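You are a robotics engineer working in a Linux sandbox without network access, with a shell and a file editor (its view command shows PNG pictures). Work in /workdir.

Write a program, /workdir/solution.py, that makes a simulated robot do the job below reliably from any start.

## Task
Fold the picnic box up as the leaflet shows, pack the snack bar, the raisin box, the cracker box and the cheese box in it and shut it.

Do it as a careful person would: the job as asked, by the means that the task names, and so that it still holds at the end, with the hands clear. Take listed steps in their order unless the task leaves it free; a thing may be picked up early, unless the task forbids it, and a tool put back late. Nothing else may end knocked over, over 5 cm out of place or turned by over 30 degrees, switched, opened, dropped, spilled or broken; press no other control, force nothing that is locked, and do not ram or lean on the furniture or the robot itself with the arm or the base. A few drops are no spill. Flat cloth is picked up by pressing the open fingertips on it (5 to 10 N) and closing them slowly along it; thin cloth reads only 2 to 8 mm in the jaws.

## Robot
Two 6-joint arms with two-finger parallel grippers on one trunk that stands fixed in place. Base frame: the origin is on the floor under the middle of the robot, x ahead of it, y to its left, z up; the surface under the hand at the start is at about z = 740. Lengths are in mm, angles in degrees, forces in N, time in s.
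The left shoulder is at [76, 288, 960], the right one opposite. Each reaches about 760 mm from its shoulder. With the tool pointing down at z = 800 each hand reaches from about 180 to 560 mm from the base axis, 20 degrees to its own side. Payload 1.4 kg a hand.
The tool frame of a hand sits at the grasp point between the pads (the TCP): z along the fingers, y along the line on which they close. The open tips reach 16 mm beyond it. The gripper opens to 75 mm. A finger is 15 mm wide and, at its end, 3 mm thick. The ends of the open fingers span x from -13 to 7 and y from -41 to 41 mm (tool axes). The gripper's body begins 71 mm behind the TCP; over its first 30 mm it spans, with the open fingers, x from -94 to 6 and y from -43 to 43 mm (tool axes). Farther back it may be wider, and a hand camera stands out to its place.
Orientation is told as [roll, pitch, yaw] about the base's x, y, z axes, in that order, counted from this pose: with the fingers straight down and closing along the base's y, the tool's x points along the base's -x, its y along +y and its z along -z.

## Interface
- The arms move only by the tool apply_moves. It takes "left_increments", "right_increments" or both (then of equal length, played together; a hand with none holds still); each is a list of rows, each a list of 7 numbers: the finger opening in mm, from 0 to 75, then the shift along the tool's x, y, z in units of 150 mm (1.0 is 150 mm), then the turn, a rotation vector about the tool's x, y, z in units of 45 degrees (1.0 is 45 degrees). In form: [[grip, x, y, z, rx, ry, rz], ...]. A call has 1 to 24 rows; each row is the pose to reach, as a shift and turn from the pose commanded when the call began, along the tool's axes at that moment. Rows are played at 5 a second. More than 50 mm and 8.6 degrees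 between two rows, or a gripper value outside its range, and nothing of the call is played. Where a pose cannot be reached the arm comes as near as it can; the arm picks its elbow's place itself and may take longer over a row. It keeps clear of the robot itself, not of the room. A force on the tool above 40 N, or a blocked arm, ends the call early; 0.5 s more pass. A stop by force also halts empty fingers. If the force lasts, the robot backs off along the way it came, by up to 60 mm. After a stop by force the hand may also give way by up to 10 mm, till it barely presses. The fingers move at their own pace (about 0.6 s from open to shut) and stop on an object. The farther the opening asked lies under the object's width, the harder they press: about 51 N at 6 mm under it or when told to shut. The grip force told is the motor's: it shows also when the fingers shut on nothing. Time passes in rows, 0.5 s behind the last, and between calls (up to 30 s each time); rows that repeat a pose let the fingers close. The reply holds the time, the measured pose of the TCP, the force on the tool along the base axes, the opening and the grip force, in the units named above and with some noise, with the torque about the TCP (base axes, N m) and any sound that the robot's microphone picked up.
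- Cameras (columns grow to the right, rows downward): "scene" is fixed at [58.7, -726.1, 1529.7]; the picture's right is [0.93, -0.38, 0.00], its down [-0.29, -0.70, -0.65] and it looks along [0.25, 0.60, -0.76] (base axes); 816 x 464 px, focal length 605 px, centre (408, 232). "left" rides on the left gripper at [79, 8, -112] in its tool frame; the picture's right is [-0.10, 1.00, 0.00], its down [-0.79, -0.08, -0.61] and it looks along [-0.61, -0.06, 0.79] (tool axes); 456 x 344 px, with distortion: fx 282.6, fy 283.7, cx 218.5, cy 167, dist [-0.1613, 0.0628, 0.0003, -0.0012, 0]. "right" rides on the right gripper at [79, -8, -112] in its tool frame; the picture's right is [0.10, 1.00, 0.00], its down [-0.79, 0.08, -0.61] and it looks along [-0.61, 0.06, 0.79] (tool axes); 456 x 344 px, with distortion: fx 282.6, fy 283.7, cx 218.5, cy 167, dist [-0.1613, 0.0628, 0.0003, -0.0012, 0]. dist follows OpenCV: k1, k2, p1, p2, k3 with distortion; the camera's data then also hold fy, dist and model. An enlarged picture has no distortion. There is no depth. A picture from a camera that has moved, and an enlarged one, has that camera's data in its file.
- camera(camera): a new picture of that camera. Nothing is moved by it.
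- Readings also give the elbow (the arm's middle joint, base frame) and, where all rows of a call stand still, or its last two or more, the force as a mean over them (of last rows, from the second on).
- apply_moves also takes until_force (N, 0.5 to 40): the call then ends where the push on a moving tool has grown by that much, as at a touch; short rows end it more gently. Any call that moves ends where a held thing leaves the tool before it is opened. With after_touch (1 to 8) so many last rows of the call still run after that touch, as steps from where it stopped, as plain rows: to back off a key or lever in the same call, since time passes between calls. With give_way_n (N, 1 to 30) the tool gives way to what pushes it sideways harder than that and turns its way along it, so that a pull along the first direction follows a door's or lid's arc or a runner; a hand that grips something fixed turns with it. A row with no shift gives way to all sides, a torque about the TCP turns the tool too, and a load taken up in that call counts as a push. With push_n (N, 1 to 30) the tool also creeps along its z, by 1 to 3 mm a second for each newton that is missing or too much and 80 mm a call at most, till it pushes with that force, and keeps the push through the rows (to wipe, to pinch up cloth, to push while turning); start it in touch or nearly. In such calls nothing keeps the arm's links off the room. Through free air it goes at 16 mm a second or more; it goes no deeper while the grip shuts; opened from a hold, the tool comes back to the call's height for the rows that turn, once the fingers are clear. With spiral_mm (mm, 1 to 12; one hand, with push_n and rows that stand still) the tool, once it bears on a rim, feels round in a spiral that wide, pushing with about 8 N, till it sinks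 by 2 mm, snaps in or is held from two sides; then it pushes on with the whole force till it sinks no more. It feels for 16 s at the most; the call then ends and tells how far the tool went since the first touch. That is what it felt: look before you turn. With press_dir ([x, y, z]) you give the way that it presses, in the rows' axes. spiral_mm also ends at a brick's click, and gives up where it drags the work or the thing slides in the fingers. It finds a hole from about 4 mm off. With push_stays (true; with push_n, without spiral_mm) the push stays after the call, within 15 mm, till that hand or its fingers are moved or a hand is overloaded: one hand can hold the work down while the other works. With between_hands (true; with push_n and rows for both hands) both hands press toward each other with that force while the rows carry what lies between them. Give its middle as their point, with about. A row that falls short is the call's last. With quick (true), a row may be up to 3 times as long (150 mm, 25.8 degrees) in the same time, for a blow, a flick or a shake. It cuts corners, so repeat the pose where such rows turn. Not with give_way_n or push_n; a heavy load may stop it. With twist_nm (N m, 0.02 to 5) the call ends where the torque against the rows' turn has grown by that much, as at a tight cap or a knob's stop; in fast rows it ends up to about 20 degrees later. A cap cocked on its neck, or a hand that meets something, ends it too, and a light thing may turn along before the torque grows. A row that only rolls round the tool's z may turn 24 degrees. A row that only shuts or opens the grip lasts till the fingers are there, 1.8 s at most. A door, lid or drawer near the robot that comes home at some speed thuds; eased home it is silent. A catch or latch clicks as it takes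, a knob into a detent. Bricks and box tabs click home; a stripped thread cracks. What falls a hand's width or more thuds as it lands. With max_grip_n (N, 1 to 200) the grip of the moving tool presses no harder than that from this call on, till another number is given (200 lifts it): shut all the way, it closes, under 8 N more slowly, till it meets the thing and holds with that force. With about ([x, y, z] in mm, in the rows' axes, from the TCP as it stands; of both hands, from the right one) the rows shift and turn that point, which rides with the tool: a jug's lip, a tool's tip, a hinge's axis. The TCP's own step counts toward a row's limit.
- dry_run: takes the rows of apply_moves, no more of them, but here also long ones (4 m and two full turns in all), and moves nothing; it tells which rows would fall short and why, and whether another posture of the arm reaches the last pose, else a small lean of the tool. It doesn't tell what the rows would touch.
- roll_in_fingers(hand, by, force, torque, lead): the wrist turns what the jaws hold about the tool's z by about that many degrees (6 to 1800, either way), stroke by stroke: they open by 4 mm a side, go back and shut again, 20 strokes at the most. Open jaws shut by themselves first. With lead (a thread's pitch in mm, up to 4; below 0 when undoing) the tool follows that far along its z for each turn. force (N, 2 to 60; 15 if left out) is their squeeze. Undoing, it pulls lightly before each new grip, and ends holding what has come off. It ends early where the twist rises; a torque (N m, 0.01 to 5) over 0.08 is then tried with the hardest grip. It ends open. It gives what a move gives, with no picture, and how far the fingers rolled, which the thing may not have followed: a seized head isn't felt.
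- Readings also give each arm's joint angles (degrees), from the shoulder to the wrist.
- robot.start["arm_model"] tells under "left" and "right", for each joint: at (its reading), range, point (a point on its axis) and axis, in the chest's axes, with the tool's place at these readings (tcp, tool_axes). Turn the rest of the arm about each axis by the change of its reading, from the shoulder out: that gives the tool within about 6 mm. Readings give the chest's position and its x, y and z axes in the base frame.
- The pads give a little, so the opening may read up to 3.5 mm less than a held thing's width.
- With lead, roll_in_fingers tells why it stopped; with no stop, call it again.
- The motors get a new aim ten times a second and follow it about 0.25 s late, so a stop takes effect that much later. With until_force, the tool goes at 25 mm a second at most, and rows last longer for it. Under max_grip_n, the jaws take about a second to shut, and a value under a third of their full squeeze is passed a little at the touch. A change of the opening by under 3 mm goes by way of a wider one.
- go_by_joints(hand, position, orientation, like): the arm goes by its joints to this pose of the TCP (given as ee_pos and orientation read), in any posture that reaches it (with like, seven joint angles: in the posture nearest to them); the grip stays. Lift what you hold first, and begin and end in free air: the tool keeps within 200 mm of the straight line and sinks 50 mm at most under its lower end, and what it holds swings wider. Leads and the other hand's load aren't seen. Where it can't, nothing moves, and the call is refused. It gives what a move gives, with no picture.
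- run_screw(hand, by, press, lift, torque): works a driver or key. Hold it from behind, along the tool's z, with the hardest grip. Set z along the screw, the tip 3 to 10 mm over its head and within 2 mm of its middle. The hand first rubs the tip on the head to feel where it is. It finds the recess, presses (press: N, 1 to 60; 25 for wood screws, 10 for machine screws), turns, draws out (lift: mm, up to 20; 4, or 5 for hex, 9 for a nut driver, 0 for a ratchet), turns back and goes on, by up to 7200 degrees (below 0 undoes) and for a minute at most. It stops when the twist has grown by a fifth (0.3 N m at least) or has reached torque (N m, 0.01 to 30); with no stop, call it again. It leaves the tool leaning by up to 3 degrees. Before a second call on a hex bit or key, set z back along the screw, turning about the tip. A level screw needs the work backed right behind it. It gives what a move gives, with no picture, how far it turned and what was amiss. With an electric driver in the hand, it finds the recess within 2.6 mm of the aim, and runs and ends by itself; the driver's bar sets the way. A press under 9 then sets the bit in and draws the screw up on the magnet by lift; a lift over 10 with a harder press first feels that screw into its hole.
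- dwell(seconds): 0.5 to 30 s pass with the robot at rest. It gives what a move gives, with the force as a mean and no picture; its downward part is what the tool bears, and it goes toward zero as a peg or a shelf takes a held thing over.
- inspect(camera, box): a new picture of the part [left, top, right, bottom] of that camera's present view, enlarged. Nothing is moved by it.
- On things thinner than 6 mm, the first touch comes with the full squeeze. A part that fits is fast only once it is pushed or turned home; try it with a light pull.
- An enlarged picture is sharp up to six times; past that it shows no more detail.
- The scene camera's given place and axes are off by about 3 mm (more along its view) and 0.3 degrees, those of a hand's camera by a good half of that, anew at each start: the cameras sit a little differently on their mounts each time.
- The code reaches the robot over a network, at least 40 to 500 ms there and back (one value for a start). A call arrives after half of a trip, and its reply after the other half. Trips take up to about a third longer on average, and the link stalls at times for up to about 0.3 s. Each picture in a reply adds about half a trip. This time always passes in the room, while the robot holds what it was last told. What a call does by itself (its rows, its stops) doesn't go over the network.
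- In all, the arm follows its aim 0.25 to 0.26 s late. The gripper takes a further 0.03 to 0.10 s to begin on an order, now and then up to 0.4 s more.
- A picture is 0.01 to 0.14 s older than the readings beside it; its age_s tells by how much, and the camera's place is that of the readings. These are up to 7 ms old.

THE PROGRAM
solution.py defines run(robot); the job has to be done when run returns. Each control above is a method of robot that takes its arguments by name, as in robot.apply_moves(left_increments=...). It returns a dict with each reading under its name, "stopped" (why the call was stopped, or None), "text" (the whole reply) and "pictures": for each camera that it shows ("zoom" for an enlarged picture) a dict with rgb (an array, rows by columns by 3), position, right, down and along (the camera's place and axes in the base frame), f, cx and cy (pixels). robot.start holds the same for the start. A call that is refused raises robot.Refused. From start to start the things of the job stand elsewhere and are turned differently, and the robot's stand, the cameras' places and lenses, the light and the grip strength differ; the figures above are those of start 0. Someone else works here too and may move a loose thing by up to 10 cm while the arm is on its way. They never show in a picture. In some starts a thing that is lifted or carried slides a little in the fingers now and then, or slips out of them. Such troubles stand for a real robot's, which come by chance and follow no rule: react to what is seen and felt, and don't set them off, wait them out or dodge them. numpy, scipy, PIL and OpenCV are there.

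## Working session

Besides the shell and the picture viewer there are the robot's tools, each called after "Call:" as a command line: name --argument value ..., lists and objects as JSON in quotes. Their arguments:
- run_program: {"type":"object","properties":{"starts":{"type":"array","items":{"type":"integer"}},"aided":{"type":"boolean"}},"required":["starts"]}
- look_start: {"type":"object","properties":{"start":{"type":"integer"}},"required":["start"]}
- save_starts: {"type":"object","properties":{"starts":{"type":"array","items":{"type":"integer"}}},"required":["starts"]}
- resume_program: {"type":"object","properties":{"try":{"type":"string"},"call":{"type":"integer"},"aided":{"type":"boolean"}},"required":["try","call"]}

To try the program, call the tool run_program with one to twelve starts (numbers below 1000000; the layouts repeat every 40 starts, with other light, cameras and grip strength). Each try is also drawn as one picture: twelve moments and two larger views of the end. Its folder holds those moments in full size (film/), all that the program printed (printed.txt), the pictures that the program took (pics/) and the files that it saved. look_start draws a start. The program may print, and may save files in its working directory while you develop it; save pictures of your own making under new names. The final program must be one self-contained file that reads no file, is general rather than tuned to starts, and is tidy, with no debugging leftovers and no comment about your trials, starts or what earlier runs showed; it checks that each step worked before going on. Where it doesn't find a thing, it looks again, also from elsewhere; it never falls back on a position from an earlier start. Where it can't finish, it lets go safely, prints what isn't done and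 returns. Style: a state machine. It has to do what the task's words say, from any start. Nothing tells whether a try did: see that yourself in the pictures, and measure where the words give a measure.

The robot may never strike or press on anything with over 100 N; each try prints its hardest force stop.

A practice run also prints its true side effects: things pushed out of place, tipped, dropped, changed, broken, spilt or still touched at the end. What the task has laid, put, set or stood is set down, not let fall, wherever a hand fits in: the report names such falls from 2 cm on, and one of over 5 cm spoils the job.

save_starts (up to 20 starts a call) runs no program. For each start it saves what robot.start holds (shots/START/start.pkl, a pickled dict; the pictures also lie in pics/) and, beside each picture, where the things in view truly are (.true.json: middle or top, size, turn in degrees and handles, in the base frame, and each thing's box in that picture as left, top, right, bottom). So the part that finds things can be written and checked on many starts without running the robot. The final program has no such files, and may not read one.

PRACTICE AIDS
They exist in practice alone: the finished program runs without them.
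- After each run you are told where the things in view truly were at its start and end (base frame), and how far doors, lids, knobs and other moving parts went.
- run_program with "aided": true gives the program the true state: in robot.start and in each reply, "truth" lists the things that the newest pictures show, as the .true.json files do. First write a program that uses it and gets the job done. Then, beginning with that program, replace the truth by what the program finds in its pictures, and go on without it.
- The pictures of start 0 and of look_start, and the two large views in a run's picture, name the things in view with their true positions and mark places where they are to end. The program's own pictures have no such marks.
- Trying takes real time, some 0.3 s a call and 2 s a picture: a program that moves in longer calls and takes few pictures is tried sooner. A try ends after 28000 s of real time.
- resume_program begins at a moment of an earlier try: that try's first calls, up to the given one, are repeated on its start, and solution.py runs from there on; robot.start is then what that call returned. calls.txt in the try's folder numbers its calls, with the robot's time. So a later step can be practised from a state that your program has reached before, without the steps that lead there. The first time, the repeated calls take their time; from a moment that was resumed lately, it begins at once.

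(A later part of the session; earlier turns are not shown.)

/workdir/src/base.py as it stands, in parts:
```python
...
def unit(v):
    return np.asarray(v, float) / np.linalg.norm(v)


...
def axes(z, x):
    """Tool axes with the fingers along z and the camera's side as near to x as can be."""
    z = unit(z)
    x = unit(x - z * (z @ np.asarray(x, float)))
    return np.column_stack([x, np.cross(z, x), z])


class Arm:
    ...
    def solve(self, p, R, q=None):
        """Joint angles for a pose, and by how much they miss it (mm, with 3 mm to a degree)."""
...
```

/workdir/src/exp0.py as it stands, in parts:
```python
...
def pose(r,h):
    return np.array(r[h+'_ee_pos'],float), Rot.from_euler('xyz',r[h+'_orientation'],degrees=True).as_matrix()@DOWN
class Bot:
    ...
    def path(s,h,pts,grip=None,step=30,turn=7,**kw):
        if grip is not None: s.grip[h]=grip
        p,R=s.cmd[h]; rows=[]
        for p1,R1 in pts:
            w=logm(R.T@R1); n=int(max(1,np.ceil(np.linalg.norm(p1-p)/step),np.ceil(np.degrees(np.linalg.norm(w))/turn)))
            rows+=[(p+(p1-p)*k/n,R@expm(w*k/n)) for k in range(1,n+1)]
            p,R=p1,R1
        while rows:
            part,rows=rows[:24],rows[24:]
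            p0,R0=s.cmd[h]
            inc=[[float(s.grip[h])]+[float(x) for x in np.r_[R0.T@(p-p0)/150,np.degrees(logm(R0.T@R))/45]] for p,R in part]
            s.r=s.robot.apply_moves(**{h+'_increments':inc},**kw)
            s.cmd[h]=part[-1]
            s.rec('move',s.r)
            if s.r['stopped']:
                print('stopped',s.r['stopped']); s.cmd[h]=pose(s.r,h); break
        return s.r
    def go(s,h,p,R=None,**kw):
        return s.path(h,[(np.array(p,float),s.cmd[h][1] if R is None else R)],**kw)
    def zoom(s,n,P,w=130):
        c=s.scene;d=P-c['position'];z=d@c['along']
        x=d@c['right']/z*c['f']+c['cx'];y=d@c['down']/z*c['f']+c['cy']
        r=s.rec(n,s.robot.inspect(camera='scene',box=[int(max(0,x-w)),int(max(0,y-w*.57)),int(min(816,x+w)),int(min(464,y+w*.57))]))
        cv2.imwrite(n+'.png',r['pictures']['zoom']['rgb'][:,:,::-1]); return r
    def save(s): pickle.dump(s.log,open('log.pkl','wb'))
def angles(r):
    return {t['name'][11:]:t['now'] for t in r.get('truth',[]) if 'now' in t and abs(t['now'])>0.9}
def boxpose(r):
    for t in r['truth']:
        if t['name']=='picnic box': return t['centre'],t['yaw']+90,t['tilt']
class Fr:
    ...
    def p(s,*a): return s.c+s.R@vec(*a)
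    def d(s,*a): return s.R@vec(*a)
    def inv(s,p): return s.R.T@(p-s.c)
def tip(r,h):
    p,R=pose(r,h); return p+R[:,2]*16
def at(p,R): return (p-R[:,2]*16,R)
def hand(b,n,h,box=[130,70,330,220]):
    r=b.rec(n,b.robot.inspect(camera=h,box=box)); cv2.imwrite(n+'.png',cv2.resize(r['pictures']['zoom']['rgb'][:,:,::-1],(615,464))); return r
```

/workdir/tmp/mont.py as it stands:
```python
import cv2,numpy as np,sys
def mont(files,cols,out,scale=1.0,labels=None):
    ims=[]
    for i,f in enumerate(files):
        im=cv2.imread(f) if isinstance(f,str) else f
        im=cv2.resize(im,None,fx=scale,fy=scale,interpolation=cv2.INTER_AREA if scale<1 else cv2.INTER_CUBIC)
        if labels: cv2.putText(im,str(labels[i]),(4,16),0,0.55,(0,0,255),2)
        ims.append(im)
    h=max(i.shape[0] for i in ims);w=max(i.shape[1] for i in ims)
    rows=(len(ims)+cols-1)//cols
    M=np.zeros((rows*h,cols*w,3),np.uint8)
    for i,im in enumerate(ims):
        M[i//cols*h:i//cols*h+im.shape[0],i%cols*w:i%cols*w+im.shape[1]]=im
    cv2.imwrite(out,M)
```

View /workdir/tmp/m1.png

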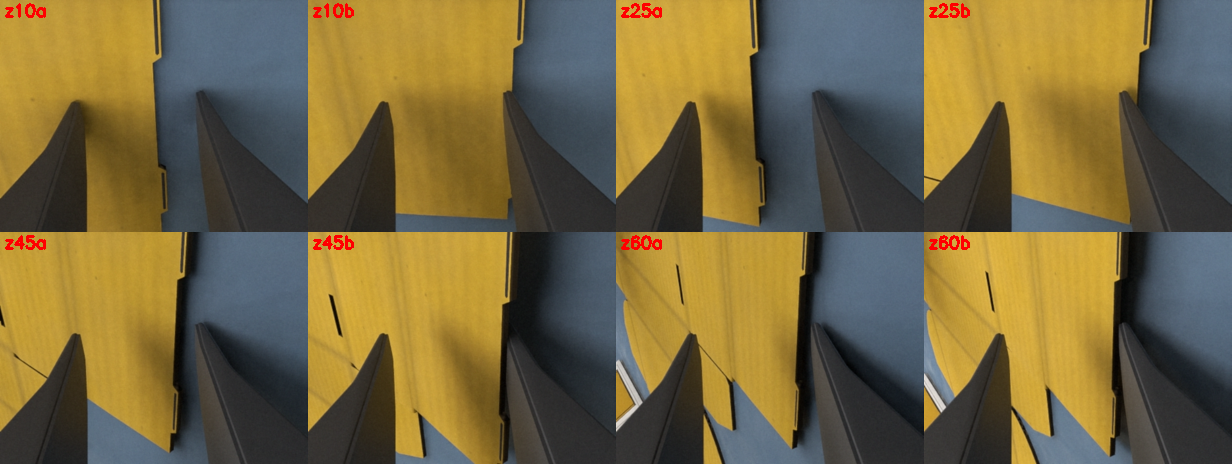

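```bash
cd /workdir
cat > src/e1.py <<'E'
def run(robot):
    b=Bot(robot); b.scene=robot.start['pictures']['scene']; F=Fr(robot.start)
    G=60
    def ft(p,R): return p+16*R[:,2]+R[:,1]*G/2
    def show(n,h='left'):
        print(n,F.inv(ft(*pose(b.r,h))).round(1),b.r[h+'_wrist_force'],{k[5:]:v for k,v in angles(b.r).items()})
    RL=axes(F.d(0,0.5,-1),F.d(-1,0,0))
    b.path('right',[at(F.p(0,-30,100),RL),at(F.p(0,-30,15),RL),at(F.p(0,-30,-5),RL)],grip=0)
    tilt=45
    R=axes(F.d(0,-np.tan(np.radians(tilt)),-1),F.d(-1,0,0))
    def P(*a): return (F.p(*a)-16*R[:,2]-R[:,1]*G/2,R)
    b.path('left',[P(0,246,50),P(0,246,10)],grip=G)
    b.path('left',[P(0,246,-3)],step=4); show(f'down{tilt}')
    hand(b,'za','left',[0,0,456,344])
    b.path('left',[P(0,245,1)],step=2); show('hover')
    b.path('left',[P(0,232,2)],step=2); show('in')
    b.path('left',[P(0,228,10)],step=2); show('up')
    b.path('left',[P(0,215,20)],step=3); show('up')
    b.path('left',[P(0,185,25)],step=6); show('up')
    b.path('left',[P(0,245,25)],step=10); show('off')
    b.path('left',[P(0,235,8),P(0,165,15),P(0,150,25)],step=10); show('up')
    b.path('left',[P(0,225,25)],step=10); show('off')
    G=0
    b.path('left',[P(0,200,25)],step=10,grip=0); show('shut')
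    for v,z in [(125,40),(110,45),(98,45),(88,42)]:
        b.path('left',[P(0,v,z)],step=10); show('push')
        b.path('left',[P(0,v+60,z)],step=10); show('off')
    b.r=robot.dwell(seconds=20); show('later')
    b.zoom('zb',F.p(0,90,30),w=130)
    b.save()
E
cat src/base.py src/exp0.py src/e1.py > solution.py
```

```text
(no output)
```

Call:
run_program --starts '[0]' --aided true

```text
start 0: the program ran to its end; ended at 61 s after 23 calls; force stops 0; side effects: picnic is still touched; picture: runs/009_start0/film.png
truly, at the start (base frame, mm): picnic box middle [345.0, -52.0, 741.0], turned -88.0 degrees; snack bar middle [372.0, 305.0, 750.0], turned 10.0 degrees; picnic box inside top [349.0, -52.0, 743.0], turned -88.0 degrees; cracker box middle [448.0, -316.0, 768.0], turned -113.0 degrees; cheese box middle [322.0, -456.0, 765.0], turned -31.0 degrees; picnic box left outer wall middle [341.0, 88.0, 741.0], turned to 0.0 degrees (shut 90.0, open 0.0); picnic box right inner wall middle [351.0, -261.0, 741.0], turned to 0.0 degrees (shut 90.0, open 0.0); picnic box left wall top middle [340.0, 123.0, 741.0], turned to 0.0 degrees (shut 90.0, open 0.0); picnic box right wall top middle [350.0, -227.0, 741.0], turned to 0.0 degrees (shut 90.0, open 0.0); picnic box left inner wall middle [339.0, 157.0, 741.0], turned to 0.0 degrees (shut 90.0, open 0.0); picnic box left front ear middle [245.0, 80.0, 741.0], turned to -0.0 degrees (shut 90.0, open 0.0); picnic box right outer wall middle [349.0, -192.0, 741.0], turned to 0.0 degrees (shut 90.0, open 0.0); picnic box right front ear middle [253.0, -189.0, 741.0], turned to -0.0 degrees (shut 90.0, open 0.0); picnic box left back ear middle [438.0, 86.0, 741.0], turned to 0.0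 degrees (shut 90.0, open 0.0); picnic box right back ear middle [446.0, -184.0, 741.0], turned to 0.0 degrees (shut 90.0, open 0.0); picnic box front wall middle [248.0, -55.0, 741.0], turned to 0.0 degrees (shut 90.0, open 0.0)
truly, at the end (base frame, mm): picnic box middle [344.0, -47.0, 741.0], turned -88.0 degrees; snack bar middle [372.0, 305.0, 750.0], turned 10.0 degrees; picnic box inside top [348.0, -47.0, 743.0], turned -88.0 degrees; raisin box middle [223.0, 159.0, 768.0], turned -116.0 degrees; cracker box middle [448.0, -316.0, 768.0], turned -113.0 degrees; cheese box middle [322.0, -456.0, 765.0], turned -31.0 degrees; picnic box left outer wall middle [340.0, 93.0, 742.0], turned to 0.0 degrees (shut 90.0, open 0.0); picnic box left wall top middle [339.0, 127.0, 742.0], turned to -0.0 degrees (shut 90.0, open 0.0); picnic box left inner wall middle [338.0, 162.0, 742.0], turned to -0.0 degrees (shut 90.0, open 0.0); picnic box right outer wall middle [348.0, -187.0, 742.0], turned to 0.0 degrees (shut 90.0, open 0.0); picnic box back wall middle [442.0, -45.0, 741.0], turned to 0.0 degrees (shut 90.0, open 0.0); picnic box left front ear middle [244.0, 85.0, 742.0], turned to -0.0 degrees (shut 90.0, open 0.0); picnic box left back ear middle [437.0, 90.0, 742.0], turned to 0.0 degrees (shut 90.0, open 0.0); picnic box front wall middle [246.0, -50.0, 742.0], turned to 0.1 degrees (shut 90.0, open 0.0); picnic box right back ear middle [445.0, -179.0, 742.0], turned to 0.0 degrees (shut 90.0, open 0.0); picnic box right wall top middle [349.0, -222.0, 742.0], turned to -0.0 degrees (shut 90.0, open 0.0)
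truly, parts that move: picnic box left outer wall turns from 90 (shut) to 0 (open) degrees: 0 at the start, 0 to 0.1 on the way, 0 at the end; picnic box right inner wall turns from 90 (shut) to 0 (open) degrees: 0 at the start, 0 to 0 on the way, -0 at the end; picnic box left wall top turns from 90 (shut) to 0 (open) degrees: 0 at the start, 0 to 0.1 on the way, -0 at the end; picnic box right wall top turns from 90 (shut) to 0 (open) degrees: 0 at the start, 0 to 0 on the way, -0 at the end; picnic box left inner wall turns from 90 (shut) to 0 (open) degrees: 0 at the start, 0 to 0 on the way, -0 at the end; picnic box left front ear turns from 90 (shut) to 0 (open) degrees: -0 at the start, -0 to -0 on the way, -0 at the end; picnic box right outer wall turns from 90 (shut) to 0 (open) degrees: 0 at the start, 0 to 0 on the way, 0 at the end; picnic box right front ear turns from 90 (shut) to 0 (open) degrees: -0 at the start, -0 to -0 on the way, 0 at the end
down45 [-1.200e+00  2.464e+02  2.000e-01] [-1.8, 5.7, 13.2] {}
hover [ -1.3 245.1   1.3] [-0.3, 2.6, 2.1] {}
in [ -1.8 238.7   1.3] [2.8, 9.0, 5.7] {}
up [ -2.7 238.5   2.9] [-0.8, 5.1, -0.6] {}
up [ -0.7 217.   18.3] [0.2, 0.7, -0.1] {}
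up [ -1.5 185.5  24.7] [0.8, 0.5, -1.3] {}
off [ -0.6 246.4  23.3] [-2.4, -1.0, 0.9] {}
up [ -2.3 150.5  24.6] [-0.6, -0.4, -1.9] {}
off [ -0.5 224.4  24.5] [-1.8, -1.0, 0.6] {}
shut [ -0.6 201.   25. ] [-2.1, 0.2, 1.6] {}
push [ -0.7 125.4  39.8] [-1.8, 0.5, 0.5] {}
off [ -0.7 185.   38.1] [-0.1, -0.9, -2.2] {}
push [ -0.3 109.7  45.5] [-2.2, 0.5, 1.4] {}
off [ -0.  169.2  43.5] [1.5, -0.4, -1.2] {}
push [-0.7 98.9 45. ] [-2.2, 1.7, 1.3] {}
off [  0.5 157.9  44. ] [0.8, 0.1, -1.5] {}
push [-1.  88.1 41.8] [-1.1, 1.4, 1.9] {}
off [ -0.3 146.7  41.5] [1.5, -0.6, -1.6] {}
later [ -0.4 146.7  41.7] [0.4, 0.1, -0.8] {}
```

```bash
cd /workdir; d=$(ls -d runs/* | tail -1); python3 - <<E
import sys;sys.path.insert(0,'src')
from base import *
import pickle
exec(open('src/exp0.py').read())
L=pickle.load(open('$d/log.pkl','rb'))
for n,r,cmd in L[:9]:
    print(n,boxpose(r), tip(r,'right').round(1) if n=='move' else '', r.get('right_wrist_force'))
im=cv2.imread('$d/za.png'); cv2.imwrite('tmp/m1.png',cv2.resize(im,None,fx=1.5,fy=1.5))
E
```

```text
move ([345.0, -50.0, 741.0], 2.0, 0) [345.8 -79.9 742.4] [-0.8, -3.0, 9.6]
move ([345.0, -49.0, 741.0], 2.0, 0) [345.3 -79.  742.5] [1.8, -8.1, 21.0]
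move ([345.0, -49.0, 741.0], 2.0, 0) [345.3 -78.9 742.5] [1.8, -7.9, 20.1]
za ([345.0, -49.0, 741.0], 2.0, 0)  None
move ([345.0, -49.0, 741.0], 2.0, 0) [345.3 -78.8 742.5] [1.7, -7.4, 20.2]
move ([345.0, -49.0, 741.0], 2.0, 0) [345.3 -78.8 742.5] [2.2, -7.9, 20.1]
move ([345.0, -49.0, 741.0], 2.0, 0) [345.2 -78.7 742.5] [1.6, -8.1, 19.8]
move ([345.0, -49.0, 741.0], 2.0, 0) [345.2 -78.6 742.5] [1.9, -8.3, 20.3]
move ([345.0, -49.0, 741.0], 2.0, 0) [345.2 -78.6 742.5] [2.8, -7.6, 20.6]
```

View /workdir/tmp/m1.png

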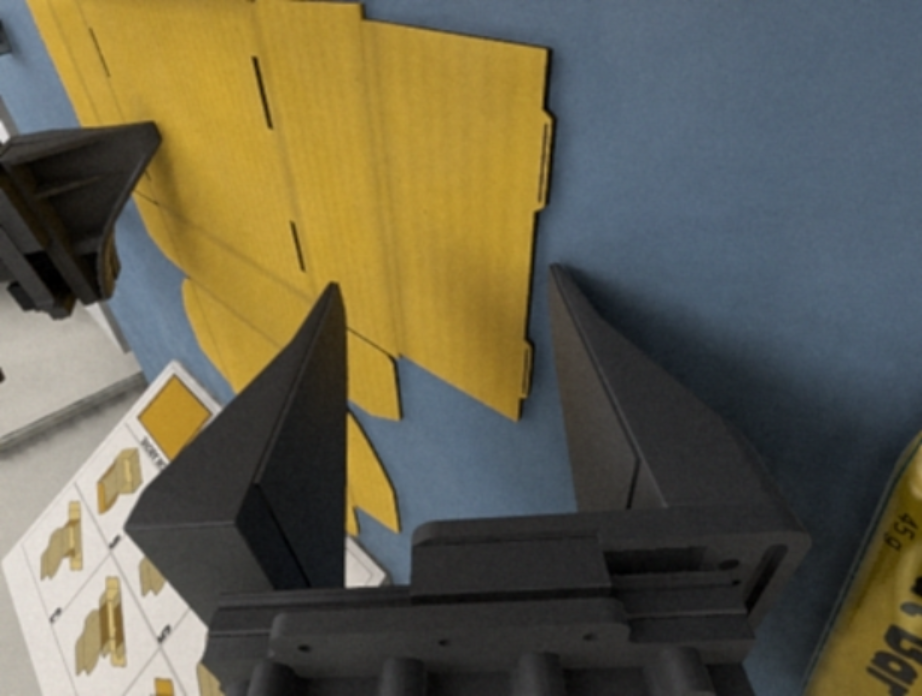

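```bash
cd /workdir
cat > src/e1.py <<'E'
def run(robot):
    b=Bot(robot); b.scene=robot.start['pictures']['scene']; F=Fr(robot.start)
    G=75
    def ft(p,R): return p+16*R[:,2]+R[:,1]*G/2
    def show(n,h='left'):
        print(n,F.inv(ft(*pose(b.r,h))).round(1),b.r[h+'_wrist_force'],{k[5:10]:v for k,v in angles(b.r).items()})
    RL=axes(F.d(0,0.2,-1),F.d(-1,0,0))
    b.path('right',[at(F.p(0,-30,100),RL),at(F.p(0,-30,15),RL),at(F.p(0,-30,-5),RL)],grip=0)
    hand(b,'za','left',[0,0,456,344]); F=Fr(b.r)
    tilt=15
    R=axes(F.d(0,-np.tan(np.radians(tilt)),-1),F.d(-1,0,0))
    def P(*a): return (F.p(*a)-16*R[:,2]-R[:,1]*G/2,R)
    b.path('left',[P(0,243,50),P(0,243,10)],grip=G)
    b.path('left',[P(0,243,-3)],step=4); show(f'down{tilt}')
    b.path('left',[P(0,243,-0.5)],step=2); show('hover')
    b.path('left',[P(0,226,0)],step=2); show('in')
    hand(b,'zb','left')
    for v,z in [(224,5),(222,12),(218,22),(208,35),(190,35),(170,30)]:
        b.path('left',[P(0,v,z)],step=3); show('up')
    hand(b,'zc','left',[0,0,456,344])
    b.path('left',[P(0,255,30)],step=10); show('off')
    G=0
    R=axes(F.d(0,-0.7,-1),F.d(-1,0,0))
    b.path('left',[P(0,255,30),P(0,250,5),P(0,220,5)],step=10,grip=0); show('shut')
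    for v,z in [(150,25),(125,40),(110,45),(98,45),(88,42)]:
        b.path('left',[P(0,v,z)],step=10); show('push')
        b.path('left',[P(0,v+60,z)],step=10); show('off')
    b.r=robot.dwell(seconds=20); show('later')
    b.zoom('zd',F.p(0,90,30),w=130)
    b.save()
E
cat src/base.py src/exp0.py src/e1.py > solution.py
```

```text
(no output)
```

Call:
run_program --starts '[0]' --aided true

```text
start 0: the program ran to its end; ended at 67 s after 28 calls; force stops 0; side effects: picnic is still touched; picture: runs/010_start0/film.png
truly, at the start (base frame, mm): picnic box middle [345.0, -52.0, 741.0], turned -88.0 degrees; snack bar middle [372.0, 305.0, 750.0], turned 10.0 degrees; picnic box inside top [349.0, -52.0, 743.0], turned -88.0 degrees; cracker box middle [448.0, -316.0, 768.0], turned -113.0 degrees; cheese box middle [322.0, -456.0, 765.0], turned -31.0 degrees; picnic box left outer wall middle [341.0, 88.0, 741.0], turned to 0.0 degrees (shut 90.0, open 0.0); picnic box right inner wall middle [351.0, -261.0, 741.0], turned to 0.0 degrees (shut 90.0, open 0.0); picnic box left wall top middle [340.0, 123.0, 741.0], turned to 0.0 degrees (shut 90.0, open 0.0); picnic box right wall top middle [350.0, -227.0, 741.0], turned to 0.0 degrees (shut 90.0, open 0.0); picnic box left inner wall middle [339.0, 157.0, 741.0], turned to 0.0 degrees (shut 90.0, open 0.0); picnic box left front ear middle [245.0, 80.0, 741.0], turned to -0.0 degrees (shut 90.0, open 0.0); picnic box right outer wall middle [349.0, -192.0, 741.0], turned to 0.0 degrees (shut 90.0, open 0.0); picnic box right front ear middle [253.0, -189.0, 741.0], turned to -0.0 degrees (shut 90.0, open 0.0); picnic box left back ear middle [438.0, 86.0, 741.0], turned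 to 0.0 degrees (shut 90.0, open 0.0); picnic box right back ear middle [446.0, -184.0, 741.0], turned to 0.0 degrees (shut 90.0, open 0.0); picnic box front wall middle [248.0, -55.0, 741.0], turned to 0.0 degrees (shut 90.0, open 0.0)
truly, at the end (base frame, mm): picnic box middle [345.0, -51.0, 741.0], turned -88.0 degrees; snack bar middle [372.0, 305.0, 750.0], turned 10.0 degrees; picnic box inside top [349.0, -51.0, 743.0], turned -88.0 degrees; raisin box middle [223.0, 159.0, 768.0], turned -116.0 degrees; cracker box middle [448.0, -316.0, 768.0], turned -113.0 degrees; cheese box middle [322.0, -456.0, 765.0], turned -31.0 degrees; picnic box left wall top middle [340.0, 124.0, 742.0], turned to -0.2 degrees (shut 90.0, open 0.0); picnic box left outer wall middle [341.0, 89.0, 742.0], turned to 0.1 degrees (shut 90.0, open 0.0); picnic box left inner wall middle [339.0, 158.0, 742.0], turned to -0.1 degrees (shut 90.0, open 0.0); picnic box right outer wall middle [349.0, -191.0, 742.0], turned to 0.0 degrees (shut 90.0, open 0.0); picnic box back wall middle [443.0, -48.0, 741.0], turned to 0.0 degrees (shut 90.0, open 0.0); picnic box front wall middle [247.0, -54.0, 741.0], turned to 0.0 degrees (shut 90.0, open 0.0); picnic box left back ear middle [438.0, 86.0, 742.0], turned to 0.0 degrees (shut 90.0, open 0.0); picnic box left front ear middle [244.0, 81.0, 742.0], turned to 0.0 degrees (shut 90.0, open 0.0); picnic box right back ear middle [446.0, -183.0, 742.0], turned to 0.0 degrees (shut 90.0, open 0.0); picnic box right wall top middle [350.0, -226.0, 742.0], turned to -0.0 degrees (shut 90.0, open 0.0)
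truly, parts that move: picnic box left outer wall turns from 90 (shut) to 0 (open) degrees: 0 at the start, 0 to 4.3 on the way, 0.1 at the end; picnic box right inner wall turns from 90 (shut) to 0 (open) degrees: 0 at the start, 0 to 0 on the way, -0 at the end; picnic box left wall top turns from 90 (shut) to 0 (open) degrees: 0 at the start, -0.2 to 4.1 on the way, -0.2 at the end; picnic box right wall top turns from 90 (shut) to 0 (open) degrees: 0 at the start, 0 to 0 on the way, -0 at the end; picnic box left inner wall turns from 90 (shut) to 0 (open) degrees: 0 at the start, -0.1 to 3.7 on the way, -0.1 at the end; picnic box left front ear turns from 90 (shut) to 0 (open) degrees: -0 at the start, -0 to -0 on the way, 0 at the end; picnic box right outer wall turns from 90 (shut) to 0 (open) degrees: 0 at the start, 0 to 0 on the way, 0 at the end; picnic box right front ear turns from 90 (shut) to 0 (open) degrees: -0 at the start, -0 to -0 on the way, 0 at the end
down15 [ -1.4 243.2  -0.6] [-1.4, 1.6, 9.0] {}
hover [-7.000e-01  2.437e+02 -1.000e-01] [4.0, -0.8, 0.6] {}
in [ -1.1 234.1   0.3] [-1.1, 3.1, 1.9] {}
up [ -1.  233.6   2.9] [1.1, 4.9, -1.4] {'outer': 1.1}
up [ -0.9 233.2  10.3] [0.0, 3.9, -1.8] {'inner': 1.4, 'wall ': 1.6, 'outer': 2.9}
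up [ -1.2 231.8  19. ] [0.4, 5.0, -1.6] {'inner': 3.7, 'wall ': 4.1, 'outer': 4.3}
up [ -2.4 211.8  33.5] [4.0, -0.1, -1.3] {}
up [ -0.7 192.3  34.2] [-4.1, 2.2, 2.4] {}
up [ -0.2 169.6  30.2] [0.3, 0.5, 0.4] {}
off [  0.4 255.3  29.3] [2.5, -0.7, -0.6] {}
shut [2.000e-01 2.202e+02 4.300e+00] [0.3, -0.6, 0.9] {}
push [ -1.  150.   23.7] [-2.1, 0.8, 0.6] {}
off [  0.5 210.4  23.7] [1.6, -0.6, -0.9] {}
push [ -1.1 125.5  40.2] [-2.0, 0.5, 1.0] {}
off [  1.  185.8  38.6] [-0.6, -0.1, 0.3] {}
push [ -1.1 109.4  44.5] [-0.8, 0.8, -0.2] {}
off [  0.8 169.2  43.3] [2.1, -1.3, 0.5] {}
push [-1.7 98.  46.3] [-2.5, 2.0, 1.9] {}
off [  0.7 158.8  45.2] [1.3, -1.1, -1.6] {}
push [-1.  88.2 42.2] [-1.5, 1.5, 1.0] {}
off [  2.  148.5  42.3] [-1.1, 0.6, -1.7] {}
later [  1.9 149.   42.8] [0.4, -0.8, -0.3] {}
```

```bash
cd /workdir
cat > src/e1.py <<'E'
def run(robot):
    b=Bot(robot); b.scene=robot.start['pictures']['scene']; F=Fr(robot.start)
    G=75
    def ft(p,R): return p+16*R[:,2]+R[:,1]*G/2
    def show(n,h='right'):
        print(n,F.inv(ft(*pose(b.r,h))).round(1).tolist(),b.r[h+'_wrist_force'],{k[:10]:v for k,v in angles(b.r).items()})
    RL=axes(F.d(0,-0.3,-1),F.d(-1,0,0))
    b.path('left',[at(F.p(20,70,100),RL),at(F.p(20,70,15),RL),at(F.p(20,70,-6),RL)],grip=0)
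    F=Fr(b.r)
    def P(th,rad,tilt,off=0):
        R=axes(F.d(np.tan(np.radians(tilt)),0,-1),F.d(0,-1,0))
        t=np.radians(th)
        p=F.p(-66.5-rad*np.cos(t)-off*np.sin(t),-50,1.5+rad*np.sin(t)-off*np.cos(t))
        return (p-16*R[:,2]-R[:,1]*G/2,R)
    b.path('right',[P(0,67,8,-100),P(0,67,8,-10)],grip=G)
    b.path('right',[P(0,67,8,4.5)],step=4); show('down')
    b.path('right',[P(0,67,8,2)],step=2); show('hover')
    b.path('right',[P(0,48,8,1.5)],step=2); show('in')
    hand(b,'za','right')
    for th in [10,20,30,40,50]:
        b.path('right',[P(th,48,8-th*0.7,1.5)],step=3); show(th)
    hand(b,'zb','right')
    b.path('right',[P(50,80,8-35,1.5)],step=5); show('off')
    G=0
    b.path('right',[P(20,90,10,0),P(2,85,20,0),P(4,45,20,0)],step=10,grip=0); show('under')
    for th in [30,60,90,105,120,135]:
        b.path('right',[P(a,45,20,3) for a in range(th-30,th+1,10)],step=10); show(f'push{th}')
        b.path('right',[P(a,45,20,3) for a in range(th,max(0,th-61),-10)],step=10); show('off')
    b.r=robot.dwell(seconds=20); show('later')
    hand(b,'zc','right',[0,0,456,344])
    b.save()
E
cat src/base.py src/exp0.py src/e1.py > solution.py
```

```text
(no output)
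```

Call:
run_program --starts '[0]' --aided true

```text
start 0: the program ran to its end; ended at 63 s after 28 calls; force stops 1, the hardest at 40 N; side effects: picnic is still touched; picture: runs/011_start0/film.png
truly, at the start (base frame, mm): picnic box middle [345.0, -52.0, 741.0], turned -88.0 degrees; snack bar middle [372.0, 305.0, 750.0], turned 10.0 degrees; picnic box inside top [349.0, -52.0, 743.0], turned -88.0 degrees; cracker box middle [448.0, -316.0, 768.0], turned -113.0 degrees; cheese box middle [322.0, -456.0, 765.0], turned -31.0 degrees; picnic box left outer wall middle [341.0, 88.0, 741.0], turned to 0.0 degrees (shut 90.0, open 0.0); picnic box right inner wall middle [351.0, -261.0, 741.0], turned to 0.0 degrees (shut 90.0, open 0.0); picnic box left wall top middle [340.0, 123.0, 741.0], turned to 0.0 degrees (shut 90.0, open 0.0); picnic box right wall top middle [350.0, -227.0, 741.0], turned to 0.0 degrees (shut 90.0, open 0.0); picnic box left inner wall middle [339.0, 157.0, 741.0], turned to 0.0 degrees (shut 90.0, open 0.0); picnic box left front ear middle [245.0, 80.0, 741.0], turned to -0.0 degrees (shut 90.0, open 0.0); picnic box right outer wall middle [349.0, -192.0, 741.0], turned to 0.0 degrees (shut 90.0, open 0.0); picnic box right front ear middle [253.0, -189.0, 741.0], turned to -0.0 degrees (shut 90.0, open 0.0); picnic box left back ear middle [438.0, 86.0, 741.0], turned to 0.0 degrees (shut 90.0, open 0.0); picnic box right back ear middle [446.0, -184.0, 741.0], turned to 0.0 degrees (shut 90.0, open 0.0); picnic box front wall middle [248.0, -55.0, 741.0], turned to 0.0 degrees (shut 90.0, open 0.0)
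truly, at the end (base frame, mm): picnic box middle [356.0, -48.0, 742.0], turned -88.0 degrees; snack bar middle [372.0, 305.0, 750.0], turned 10.0 degrees; picnic box inside top [360.0, -48.0, 743.0], turned -88.0 degrees; cracker box middle [448.0, -316.0, 768.0], turned -113.0 degrees; cheese box middle [322.0, -456.0, 765.0], turned -31.0 degrees; picnic box left outer wall middle [351.0, 92.0, 742.0], turned to 0.0 degrees (shut 90.0, open 0.0); picnic box front wall middle [258.0, -52.0, 742.0], turned to 1.3 degrees (shut 90.0, open 0.0); picnic box right front ear middle [264.0, -187.0, 742.0], turned to -0.0 degrees (shut 90.0, open 0.0); picnic box left wall top middle [350.0, 126.0, 742.0], turned to -0.0 degrees (shut 90.0, open 0.0); picnic box left back ear middle [448.0, 90.0, 742.0], turned to 0.0 degrees (shut 90.0, open 0.0); picnic box back wall middle [454.0, -45.0, 742.0], turned to -0.0 degrees (shut 90.0, open 0.0); picnic box left front ear middle [254.0, 83.0, 742.0], turned to 0.0 degrees (shut 90.0, open 0.0); picnic box right outer wall middle [361.0, -188.0, 742.0], turned to -0.0 degrees (shut 90.0, open 0.0); picnic box left inner wall middle [348.0, 161.0, 742.0], turned to -0.0 degrees (shut 90.0, open 0.0); picnic box right wall top middle [362.0, -223.0, 742.0], turned to -0.0 degrees (shut 90.0, open 0.0); picnic box right inner wall middle [364.0, -257.0, 742.0], turned to -0.0 degrees (shut 90.0, open 0.0)
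truly, parts that move: picnic box left outer wall turns from 90 (shut) to 0 (open) degrees: 0 at the start, 0 to 0 on the way, 0 at the end; picnic box right inner wall turns from 90 (shut) to 0 (open) degrees: 0 at the start, 0 to 0 on the way, -0 at the end; picnic box left wall top turns from 90 (shut) to 0 (open) degrees: 0 at the start, 0 to 0 on the way, -0 at the end; picnic box right wall top turns from 90 (shut) to 0 (open) degrees: 0 at the start, 0 to 0 on the way, -0 at the end; picnic box left inner wall turns from 90 (shut) to 0 (open) degrees: 0 at the start, 0 to 0 on the way, -0 at the end; picnic box left front ear turns from 90 (shut) to 0 (open) degrees: -0 at the start, -0 to -0 on the way, 0 at the end; picnic box right outer wall turns from 90 (shut) to 0 (open) degrees: 0 at the start, 0 to 0 on the way, -0 at the end; picnic box right front ear turns from 90 (shut) to 0 (open) degrees: -0 at the start, -0 to -0 on the way, -0 at the end
stopped stopped in row 8 (left hand): the force on the tool passed its limit at 40 N (the readings are from after the stop); the commanded pose is now the measured one
down [-135.1, -51.4, 0.5] [0.1, 1.8, 19.0] {}
hover [-134.9, -50.7, 1.3] [-0.5, 2.8, 10.5] {}
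in [-126.5, -53.0, 0.9] [-5.3, -1.7, 5.1] {}
10 [-115.8, -50.6, 8.9] [-3.5, -3.1, 1.9] {'front wall': 1.3}
20 [-112.0, -50.7, 17.2] [-2.1, -1.2, 0.7] {'front wall': 1.3}
30 [-109.2, -50.7, 25.1] [-2.8, -1.8, 1.8] {'front wall': 1.3}
40 [-103.9, -50.5, 31.6] [-2.8, -2.3, 1.9] {'front wall': 1.3}
50 [-98.7, -49.9, 37.3] [1.0, 0.3, -0.6] {'front wall': 1.3}
off [-117.6, -50.8, 61.0] [3.1, 1.3, -0.9] {'front wall': 1.3}
under [-124.0, -50.0, 36.3] [2.9, 3.2, -2.3] {'front wall': 1.3}
push30 [-114.8, -50.6, 49.3] [-0.2, 0.7, -0.8] {'front wall': 1.3}
off [-123.2, -50.7, 37.8] [-0.3, -0.4, 1.9] {'front wall': 1.3}
push60 [-91.5, -48.9, 58.9] [-2.8, -1.8, 0.7] {'front wall': 1.3}
off [-123.5, -50.5, 38.3] [0.6, 0.4, 0.7] {'front wall': 1.3}
push90 [-68.3, -48.4, 56.6] [-2.8, -3.3, 0.9] {'front wall': 1.3}
off [-112.7, -50.8, 49.5] [3.7, 2.8, -2.0] {'front wall': 1.3}
push105 [-59.3, -50.6, 51.3] [-1.9, -2.0, 1.4] {'front wall': 1.3}
off [-103.1, -52.0, 56.1] [3.6, 2.0, -1.0] {'front wall': 1.3}
push120 [-50.1, -49.6, 43.8] [-2.3, -1.9, 0.5] {'front wall': 1.3}
off [-90.8, -50.5, 59.1] [2.5, 2.0, -1.0] {'front wall': 1.3}
push135 [-43.0, -49.5, 34.4] [-2.5, -1.6, 0.3] {'front wall': 1.3}
off [-78.4, -51.1, 59.7] [2.6, 1.4, 0.0] {'front wall': 1.3}
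later [-78.6, -51.2, 59.8] [0.1, 0.6, -0.1] {'front wall': 1.3}
```

```bash
cd /workdir && d=$(ls -d runs/* | tail -1); python3 - <<E
import sys;sys.path.insert(0,'src')
from base import *
import pickle
exec(open('src/exp0.py').read())
L=pickle.load(open('$d/log.pkl','rb'))
std=set(pickle.load(open('shots/0/start.pkl','rb')))|{'truth'}
for i,(n,r,cmd) in enumerate(L[:17]):
    if n=='move': print(i,{k:v for k,v in r.items() if k not in std and 'allow' not in k}, r['right_joint angles'] if i>11 else '', tip(r,'left').round() if i<1 else '')
# platform: triangulate corner
def ray(s,px):
    c=pickle.load(open(f'shots/{s}/start.pkl','rb'))['pictures']['scene']
    return c['position'],unit(c['along']+c['right']*(px[0]-c['cx'])/c['f']+c['down']*(px[1]-c['cy'])/c['f'])
def tri(*a):
    A=np.zeros((3,3));bb=np.zeros(3)
    for s,px in a:
        o,dd=ray(s,px);M=np.eye(3)-np.outer(dd,dd);A+=M;bb+=M@o
    return np.linalg.solve(A,bb).round()
print('top corner',tri((0,(392,402)),(23,((1658-1470)/.6,208/.6)),(36,((1646-1470)/.6,(1352-1112)/.6))))
import sys;sys.path.insert(0,'tmp')
from mont import *
mont(['shots/23/pics/000_scene.png','shots/36/pics/000_scene.png'],2,'tmp/m1.png',1.0)
E
```

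```text
0 {'stops so far': '1, the hardest at 40 N', 'stopped in row 8 (left hand)': 'the force on the tool passed its limit at 40 N (the readings are from after the stop); the commanded pose is now the measured one'}  [365.  15. 747.]
1 {'stops so far': '1, the hardest at 40 N'}  
2 {'stops so far': '1, the hardest at 40 N'}  
3 {'stops so far': '1, the hardest at 40 N'}  
4 {'stops so far': '1, the hardest at 40 N'}  
6 {'stops so far': '1, the hardest at 40 N'}  
7 {'stops so far': '1, the hardest at 40 N'}  
8 {'stops so far': '1, the hardest at 40 N'}  
9 {'stops so far': '1, the hardest at 40 N'}  
10 {'stops so far': '1, the hardest at 40 N'}  
12 {'stops so far': '1, the hardest at 40 N'} [40.6, 41.2, 0.0, 97.3, 63.2, 73.7, -54.4] 
13 {'right hand out of reach, approached as far as the arm can': "row 5 (row 5: the arm would meet the robot's body; short by 4.0 mm and 2.0 degrees)", 'stops so far': '1, the hardest at 40 N'} [53.1, 22.5, 0.0, 124.4, 36.9, 85.3, -39.1] 
14 {'stops so far': '1, the hardest at 40 N'} [51.9, 21.4, 0.0, 122.1, 40.2, 85.6, -40.2] 
15 {'stops so far': '1, the hardest at 40 N'} [53.1, 22.0, 0.0, 124.6, 36.9, 85.6, -39.2] 
16 {'stops so far': '1, the hardest at 40 N'} [48.8, 22.8, 0.0, 117.1, 43.7, 85.8, -43.3] 
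top corner [ 185. -393.  793.]
```

View /workdir/tmp/m1.png

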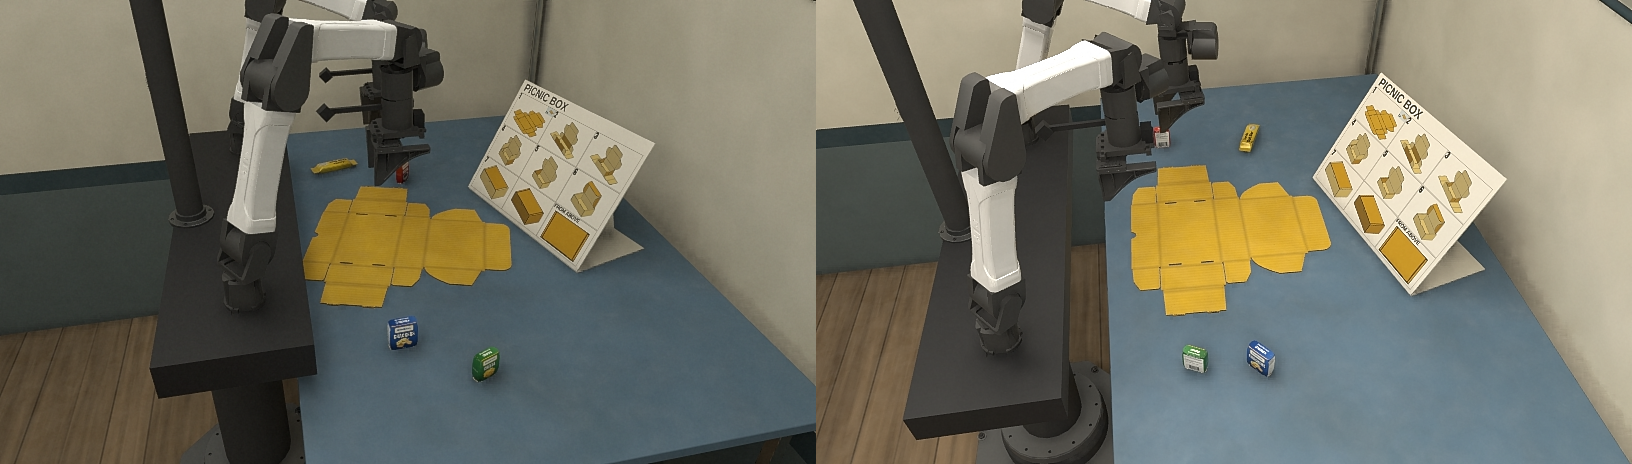

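```bash
cd /workdir && python3 - <<E
import sys;sys.path.insert(0,'src')
from base import *
import pickle
def ray(s,px):
    c=pickle.load(open(f'shots/{s}/start.pkl','rb'))['pictures']['scene']
    return c['position'],unit(c['along']+c['right']*(px[0]-c['cx'])/c['f']+c['down']*(px[1]-c['cy'])/c['f'])
def tri(*a):
    A=np.zeros((3,3));bb=np.zeros(3)
    for s,px in a:
        o,dd=ray(s,px);M=np.eye(3)-np.outer(dd,dd);A+=M;bb+=M@o
    return np.linalg.solve(A,bb).round()
def onz(s,px,z):
    o,d=ray(s,px); return (o+d*(z-o[2])/d[2]).round()
print('top corner',tri((0,(392,402)),(23,(314,345)),(36,(245,394))))
print('bot corner',tri((0,(392,427)),(23,(316,374)),(36,(245,413))))
print('back corner',tri((23,(149,369)),(36,(87,420))))
print('pole',tri((0,(157,200)),(23,(191,215)),(36,(143,233))))
print('leaflet 23',onz(23,(578,271),740),onz(23,(468,186),740),onz(23,(643,247),740))
print('leaflet 36',onz(36,(598,294),740),onz(36,(496,177),740),onz(36,(668,266),740))
print('leaflet 0',onz(0,(669,265),740),onz(0,(754,228),740))
print('edge 36',onz(36,(290,200),740),onz(36,(298,460),740),'23',onz(23,(305,460),740))
E
```

```text
top corner [ 159. -428.  857.]
bot corner [ 154. -436.  807.]
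back corner [ -78. -446.  871.]
pole [-48. -31. 884.]
leaflet 23 [ 729. -190.  740.] [610. 221. 740.] [ 911. -137.  740.]
leaflet 36 [ 856. -220.  740.] [743. 191. 740.] [1036. -166.  740.]
leaflet 0 [ 687. -324.  740.] [ 875. -313.  740.]
edge 36 [226. 180. 740.] [ 226. -492.  740.] 23 [ 127. -547.  740.]
```

```bash
cd /workdir
python3 - <<'E'
s=open('/workdir/src/exp0.py').read()
s=s.replace("""            if s.r['stopped']:
                print('stopped',s.r['stopped']); s.cmd[h]=pose(s.r,h); break
""","""            short=[v for k,v in s.r.items() if 'out of reach' in k]
            if s.r['stopped'] or short:
                if 'until_force' not in kw or short: print('STOP',(s.r['stopped'] or '')[:60],short)
                s.cmd[h]=pose(s.r,h); break
""")
open('/workdir/src/exp0.py','w').write(s)
s=open('/workdir/src/e1.py').read()
s=s.replace("at(F.p(20,70,15),RL),at(F.p(20,70,-6),RL)],grip=0)","at(F.p(20,70,15),RL)],grip=0)\n    b.path('left',[at(F.p(20,70,-10),RL)],step=5,until_force=8); print(b.r['stopped'],F.inv(tip(b.r,'left')),b.r['left_wrist_force'])\n    b.go('left',b.cmd['left'][0]-[0,0,9],step=3); print(F.inv(tip(b.r,'left')),b.r['left_wrist_force'])")
s=s.replace("""    b.path('right',[P(0,67,8,4.5)],step=4); show('down')
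    b.path('right',[P(0,67,8,2)],step=2); show('hover')
""","""    b.path('right',[P(0,67,8,10)],step=4,until_force=6); show('down')
    dz=F.inv(ft(*pose(b.r,'right')))[2]; F.c[2]+=dz
""")
open('/workdir/src/e1.py','w').write(s)
E
cat src/base.py src/exp0.py src/e1.py > solution.py
```

```text
(no output)
```

Call:
run_program --starts '[36]' --aided true

```text
start 36: the program ran to its end; ended at 67 s after 29 calls; force stops 0; side effects: picnic is still touched; picture: runs/012_start36/film.png
truly, at the start (base frame, mm): picnic box middle [418.0, 38.0, 741.0], turned -93.0 degrees; snack bar middle [623.0, 368.0, 750.0], turned 67.0 degrees; picnic box inside top [422.0, 38.0, 743.0], turned -93.0 degrees; raisin box middle [390.0, 379.0, 768.0], turned -180.0 degrees; cracker box middle [508.0, -349.0, 768.0], turned -51.0 degrees; cheese box middle [389.0, -328.0, 765.0], turned 152.0 degrees; picnic box left outer wall middle [425.0, 178.0, 741.0], turned to 0.0 degrees (shut 90.0, open 0.0); picnic box left wall top middle [427.0, 212.0, 741.0], turned to 0.0 degrees (shut 90.0, open 0.0); picnic box left front ear middle [328.0, 177.0, 741.0], turned to -0.0 degrees (shut 90.0, open 0.0); picnic box left inner wall middle [429.0, 247.0, 741.0], turned to 0.0 degrees (shut 90.0, open 0.0); picnic box left back ear middle [522.0, 168.0, 741.0], turned to 0.0 degrees (shut 90.0, open 0.0); picnic box front wall middle [321.0, 43.0, 741.0], turned to 0.0 degrees (shut 90.0, open 0.0); picnic box right front ear middle [315.0, -92.0, 741.0], turned to -0.0 degrees (shut 90.0, open 0.0); picnic box back wall middle [516.0, 33.0, 741.0], turned to -0.0 degrees (shut 90.0, open 0.0); picnic box right outer wall middle [411.0, -102.0, 741.0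], turned to 0.0 degrees (shut 90.0, open 0.0); picnic box right wall top middle [409.0, -137.0, 741.0], turned to 0.0 degrees (shut 90.0, open 0.0)
truly, at the end (base frame, mm): picnic box middle [419.0, 38.0, 741.0], turned -93.0 degrees; snack bar middle [623.0, 368.0, 750.0], turned 67.0 degrees; picnic box inside top [423.0, 38.0, 743.0], turned -93.0 degrees; raisin box middle [390.0, 379.0, 768.0], turned -180.0 degrees; cracker box middle [508.0, -349.0, 768.0], turned -51.0 degrees; cheese box middle [389.0, -328.0, 765.0], turned 152.0 degrees; picnic box left outer wall middle [426.0, 178.0, 742.0], turned to 0.1 degrees (shut 90.0, open 0.0); picnic box front wall middle [321.0, 43.0, 742.0], turned to 0.2 degrees (shut 90.0, open 0.0); picnic box left back ear middle [522.0, 168.0, 742.0], turned to 0.0 degrees (shut 90.0, open 0.0); picnic box right front ear middle [316.0, -92.0, 742.0], turned to 0.0 degrees (shut 90.0, open 0.0); picnic box left wall top middle [427.0, 213.0, 742.0], turned to -0.0 degrees (shut 90.0, open 0.0); picnic box back wall middle [517.0, 34.0, 741.0], turned to 0.0 degrees (shut 90.0, open 0.0); picnic box right outer wall middle [413.0, -102.0, 741.0], turned to 0.0 degrees (shut 90.0, open 0.0); picnic box left front ear middle [329.0, 177.0, 742.0], turned to 0.1 degrees (shut 90.0, open 0.0); picnic box left inner wall middle [429.0, 247.0, 742.0], turned to -0.0 degrees (shut 90.0, open 0.0); picnic box right wall top middle [411.0, -136.0, 742.0], turned to 0.0 degrees (shut 90.0, open 0.0)
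truly, parts that move: picnic box left outer wall turns from 90 (shut) to 0 (open) degrees: 0 at the start, 0 to 0.1 on the way, 0.1 at the end; picnic box left wall top turns from 90 (shut) to 0 (open) degrees: 0 at the start, 0 to 0 on the way, -0 at the end; picnic box left front ear turns from 90 (shut) to 0 (open) degrees: -0 at the start, -0 to 0.1 on the way, 0.1 at the end; picnic box left inner wall turns from 90 (shut) to 0 (open) degrees: 0 at the start, 0 to 0 on the way, -0 at the end; picnic box left back ear turns from 90 (shut) to 0 (open) degrees: 0 at the start, 0 to 0 on the way, 0 at the end; picnic box front wall turns from 90 (shut) to 0 (open) degrees: 0 at the start, 0 to 0.2 on the way, 0.2 at the end; picnic box right front ear turns from 90 (shut) to 0 (open) degrees: -0 at the start, -0 to -0 on the way, 0 at the end; picnic box back wall turns from 90 (shut) to 0 (open) degrees: -0 at the start, -0 to -0 on the way, 0 at the end
stopped in row 5 (left hand): the force on the tool changed by as much as was asked; the commanded pose now lies on the row's line, as far along as the tool got [21.48988685 70.82988345  0.77484008] [1.2, 0.6, 1.9]
[20.61917334 70.70757757 -1.20066635] [-1.5, 3.5, 13.9]
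down [-133.8, -50.5, 4.0] [1.9, 1.7, 1.1] {}
in [-115.6, -49.1, 0.3] [-2.1, -2.0, 0.5] {}
10 [-113.7, -48.8, 8.6] [-4.0, -2.5, 1.4] {}
20 [-111.0, -49.3, 16.5] [2.5, 4.4, -1.2] {}
30 [-108.3, -49.2, 24.6] [-4.9, -3.8, 0.5] {}
40 [-103.3, -48.3, 30.7] [-5.2, -4.5, 1.1] {}
50 [-88.8, -39.6, 29.4] [-12.5, -10.1, 5.0] {}
off [-116.7, -47.6, 58.2] [5.0, 3.0, -0.5] {}
under [-112.2, -48.4, 5.5] [-1.4, -3.4, 1.1] {}
push30 [-106.8, -48.3, 20.5] [1.4, 4.5, -3.5] {}
off [-109.9, -49.4, 7.1] [-0.1, 0.0, 1.1] {}
push60 [-91.1, -48.8, 38.4] [0.0, -0.2, -1.0] {}
off [-111.4, -49.0, 6.8] [0.6, -0.1, 1.5] {}
push90 [-68.3, -49.2, 46.4] [-2.2, -0.5, 1.1] {}
off [-106.2, -48.9, 21.2] [-0.6, -0.4, 2.2] {}
push105 [-58.1, -48.2, 46.6] [-2.2, -2.9, 0.6] {}
off [-100.9, -47.7, 32.2] [-0.4, 0.5, 1.3] {}
push120 [-46.5, -48.7, 42.1] [-2.8, -3.2, 0.2] {}
off [-91.7, -49.7, 38.9] [1.7, 2.4, -1.0] {}
push135 [-37.1, -49.6, 36.8] [-1.6, -1.8, 0.7] {}
off [-79.8, -48.9, 42.9] [1.1, 1.5, -0.3] {}
later [-80.2, -49.3, 43.4] [1.2, 0.8, -0.8] {}
```

```bash
cd /workdir && python3 - <<'E'
s=open('/workdir/src/e1.py').read()
s=s.replace("P(0,67,8,-100),P(0,67,8,-10)","P(0,73,8,-100),P(0,73,8,-10)")
s=s.replace("""    b.path('right',[P(0,67,8,10)],step=4,until_force=6); show('down')
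    dz=F.inv(ft(*pose(b.r,'right')))[2]; F.c[2]+=dz
""","""    b.path('right',[P(0,73,8,8)],step=3); show('down'); hand(b,'z0','right')
    dz=F.inv(ft(*pose(b.r,'right')))[2]; F.c[2]+=dz+0.5
    b.path('right',[P(0,73,8,1.5)],step=3); show('hover')
""")
open('/workdir/src/e1.py','w').write(s)
E
cat src/base.py src/exp0.py src/e1.py > solution.py
```

```text
(no output)
```

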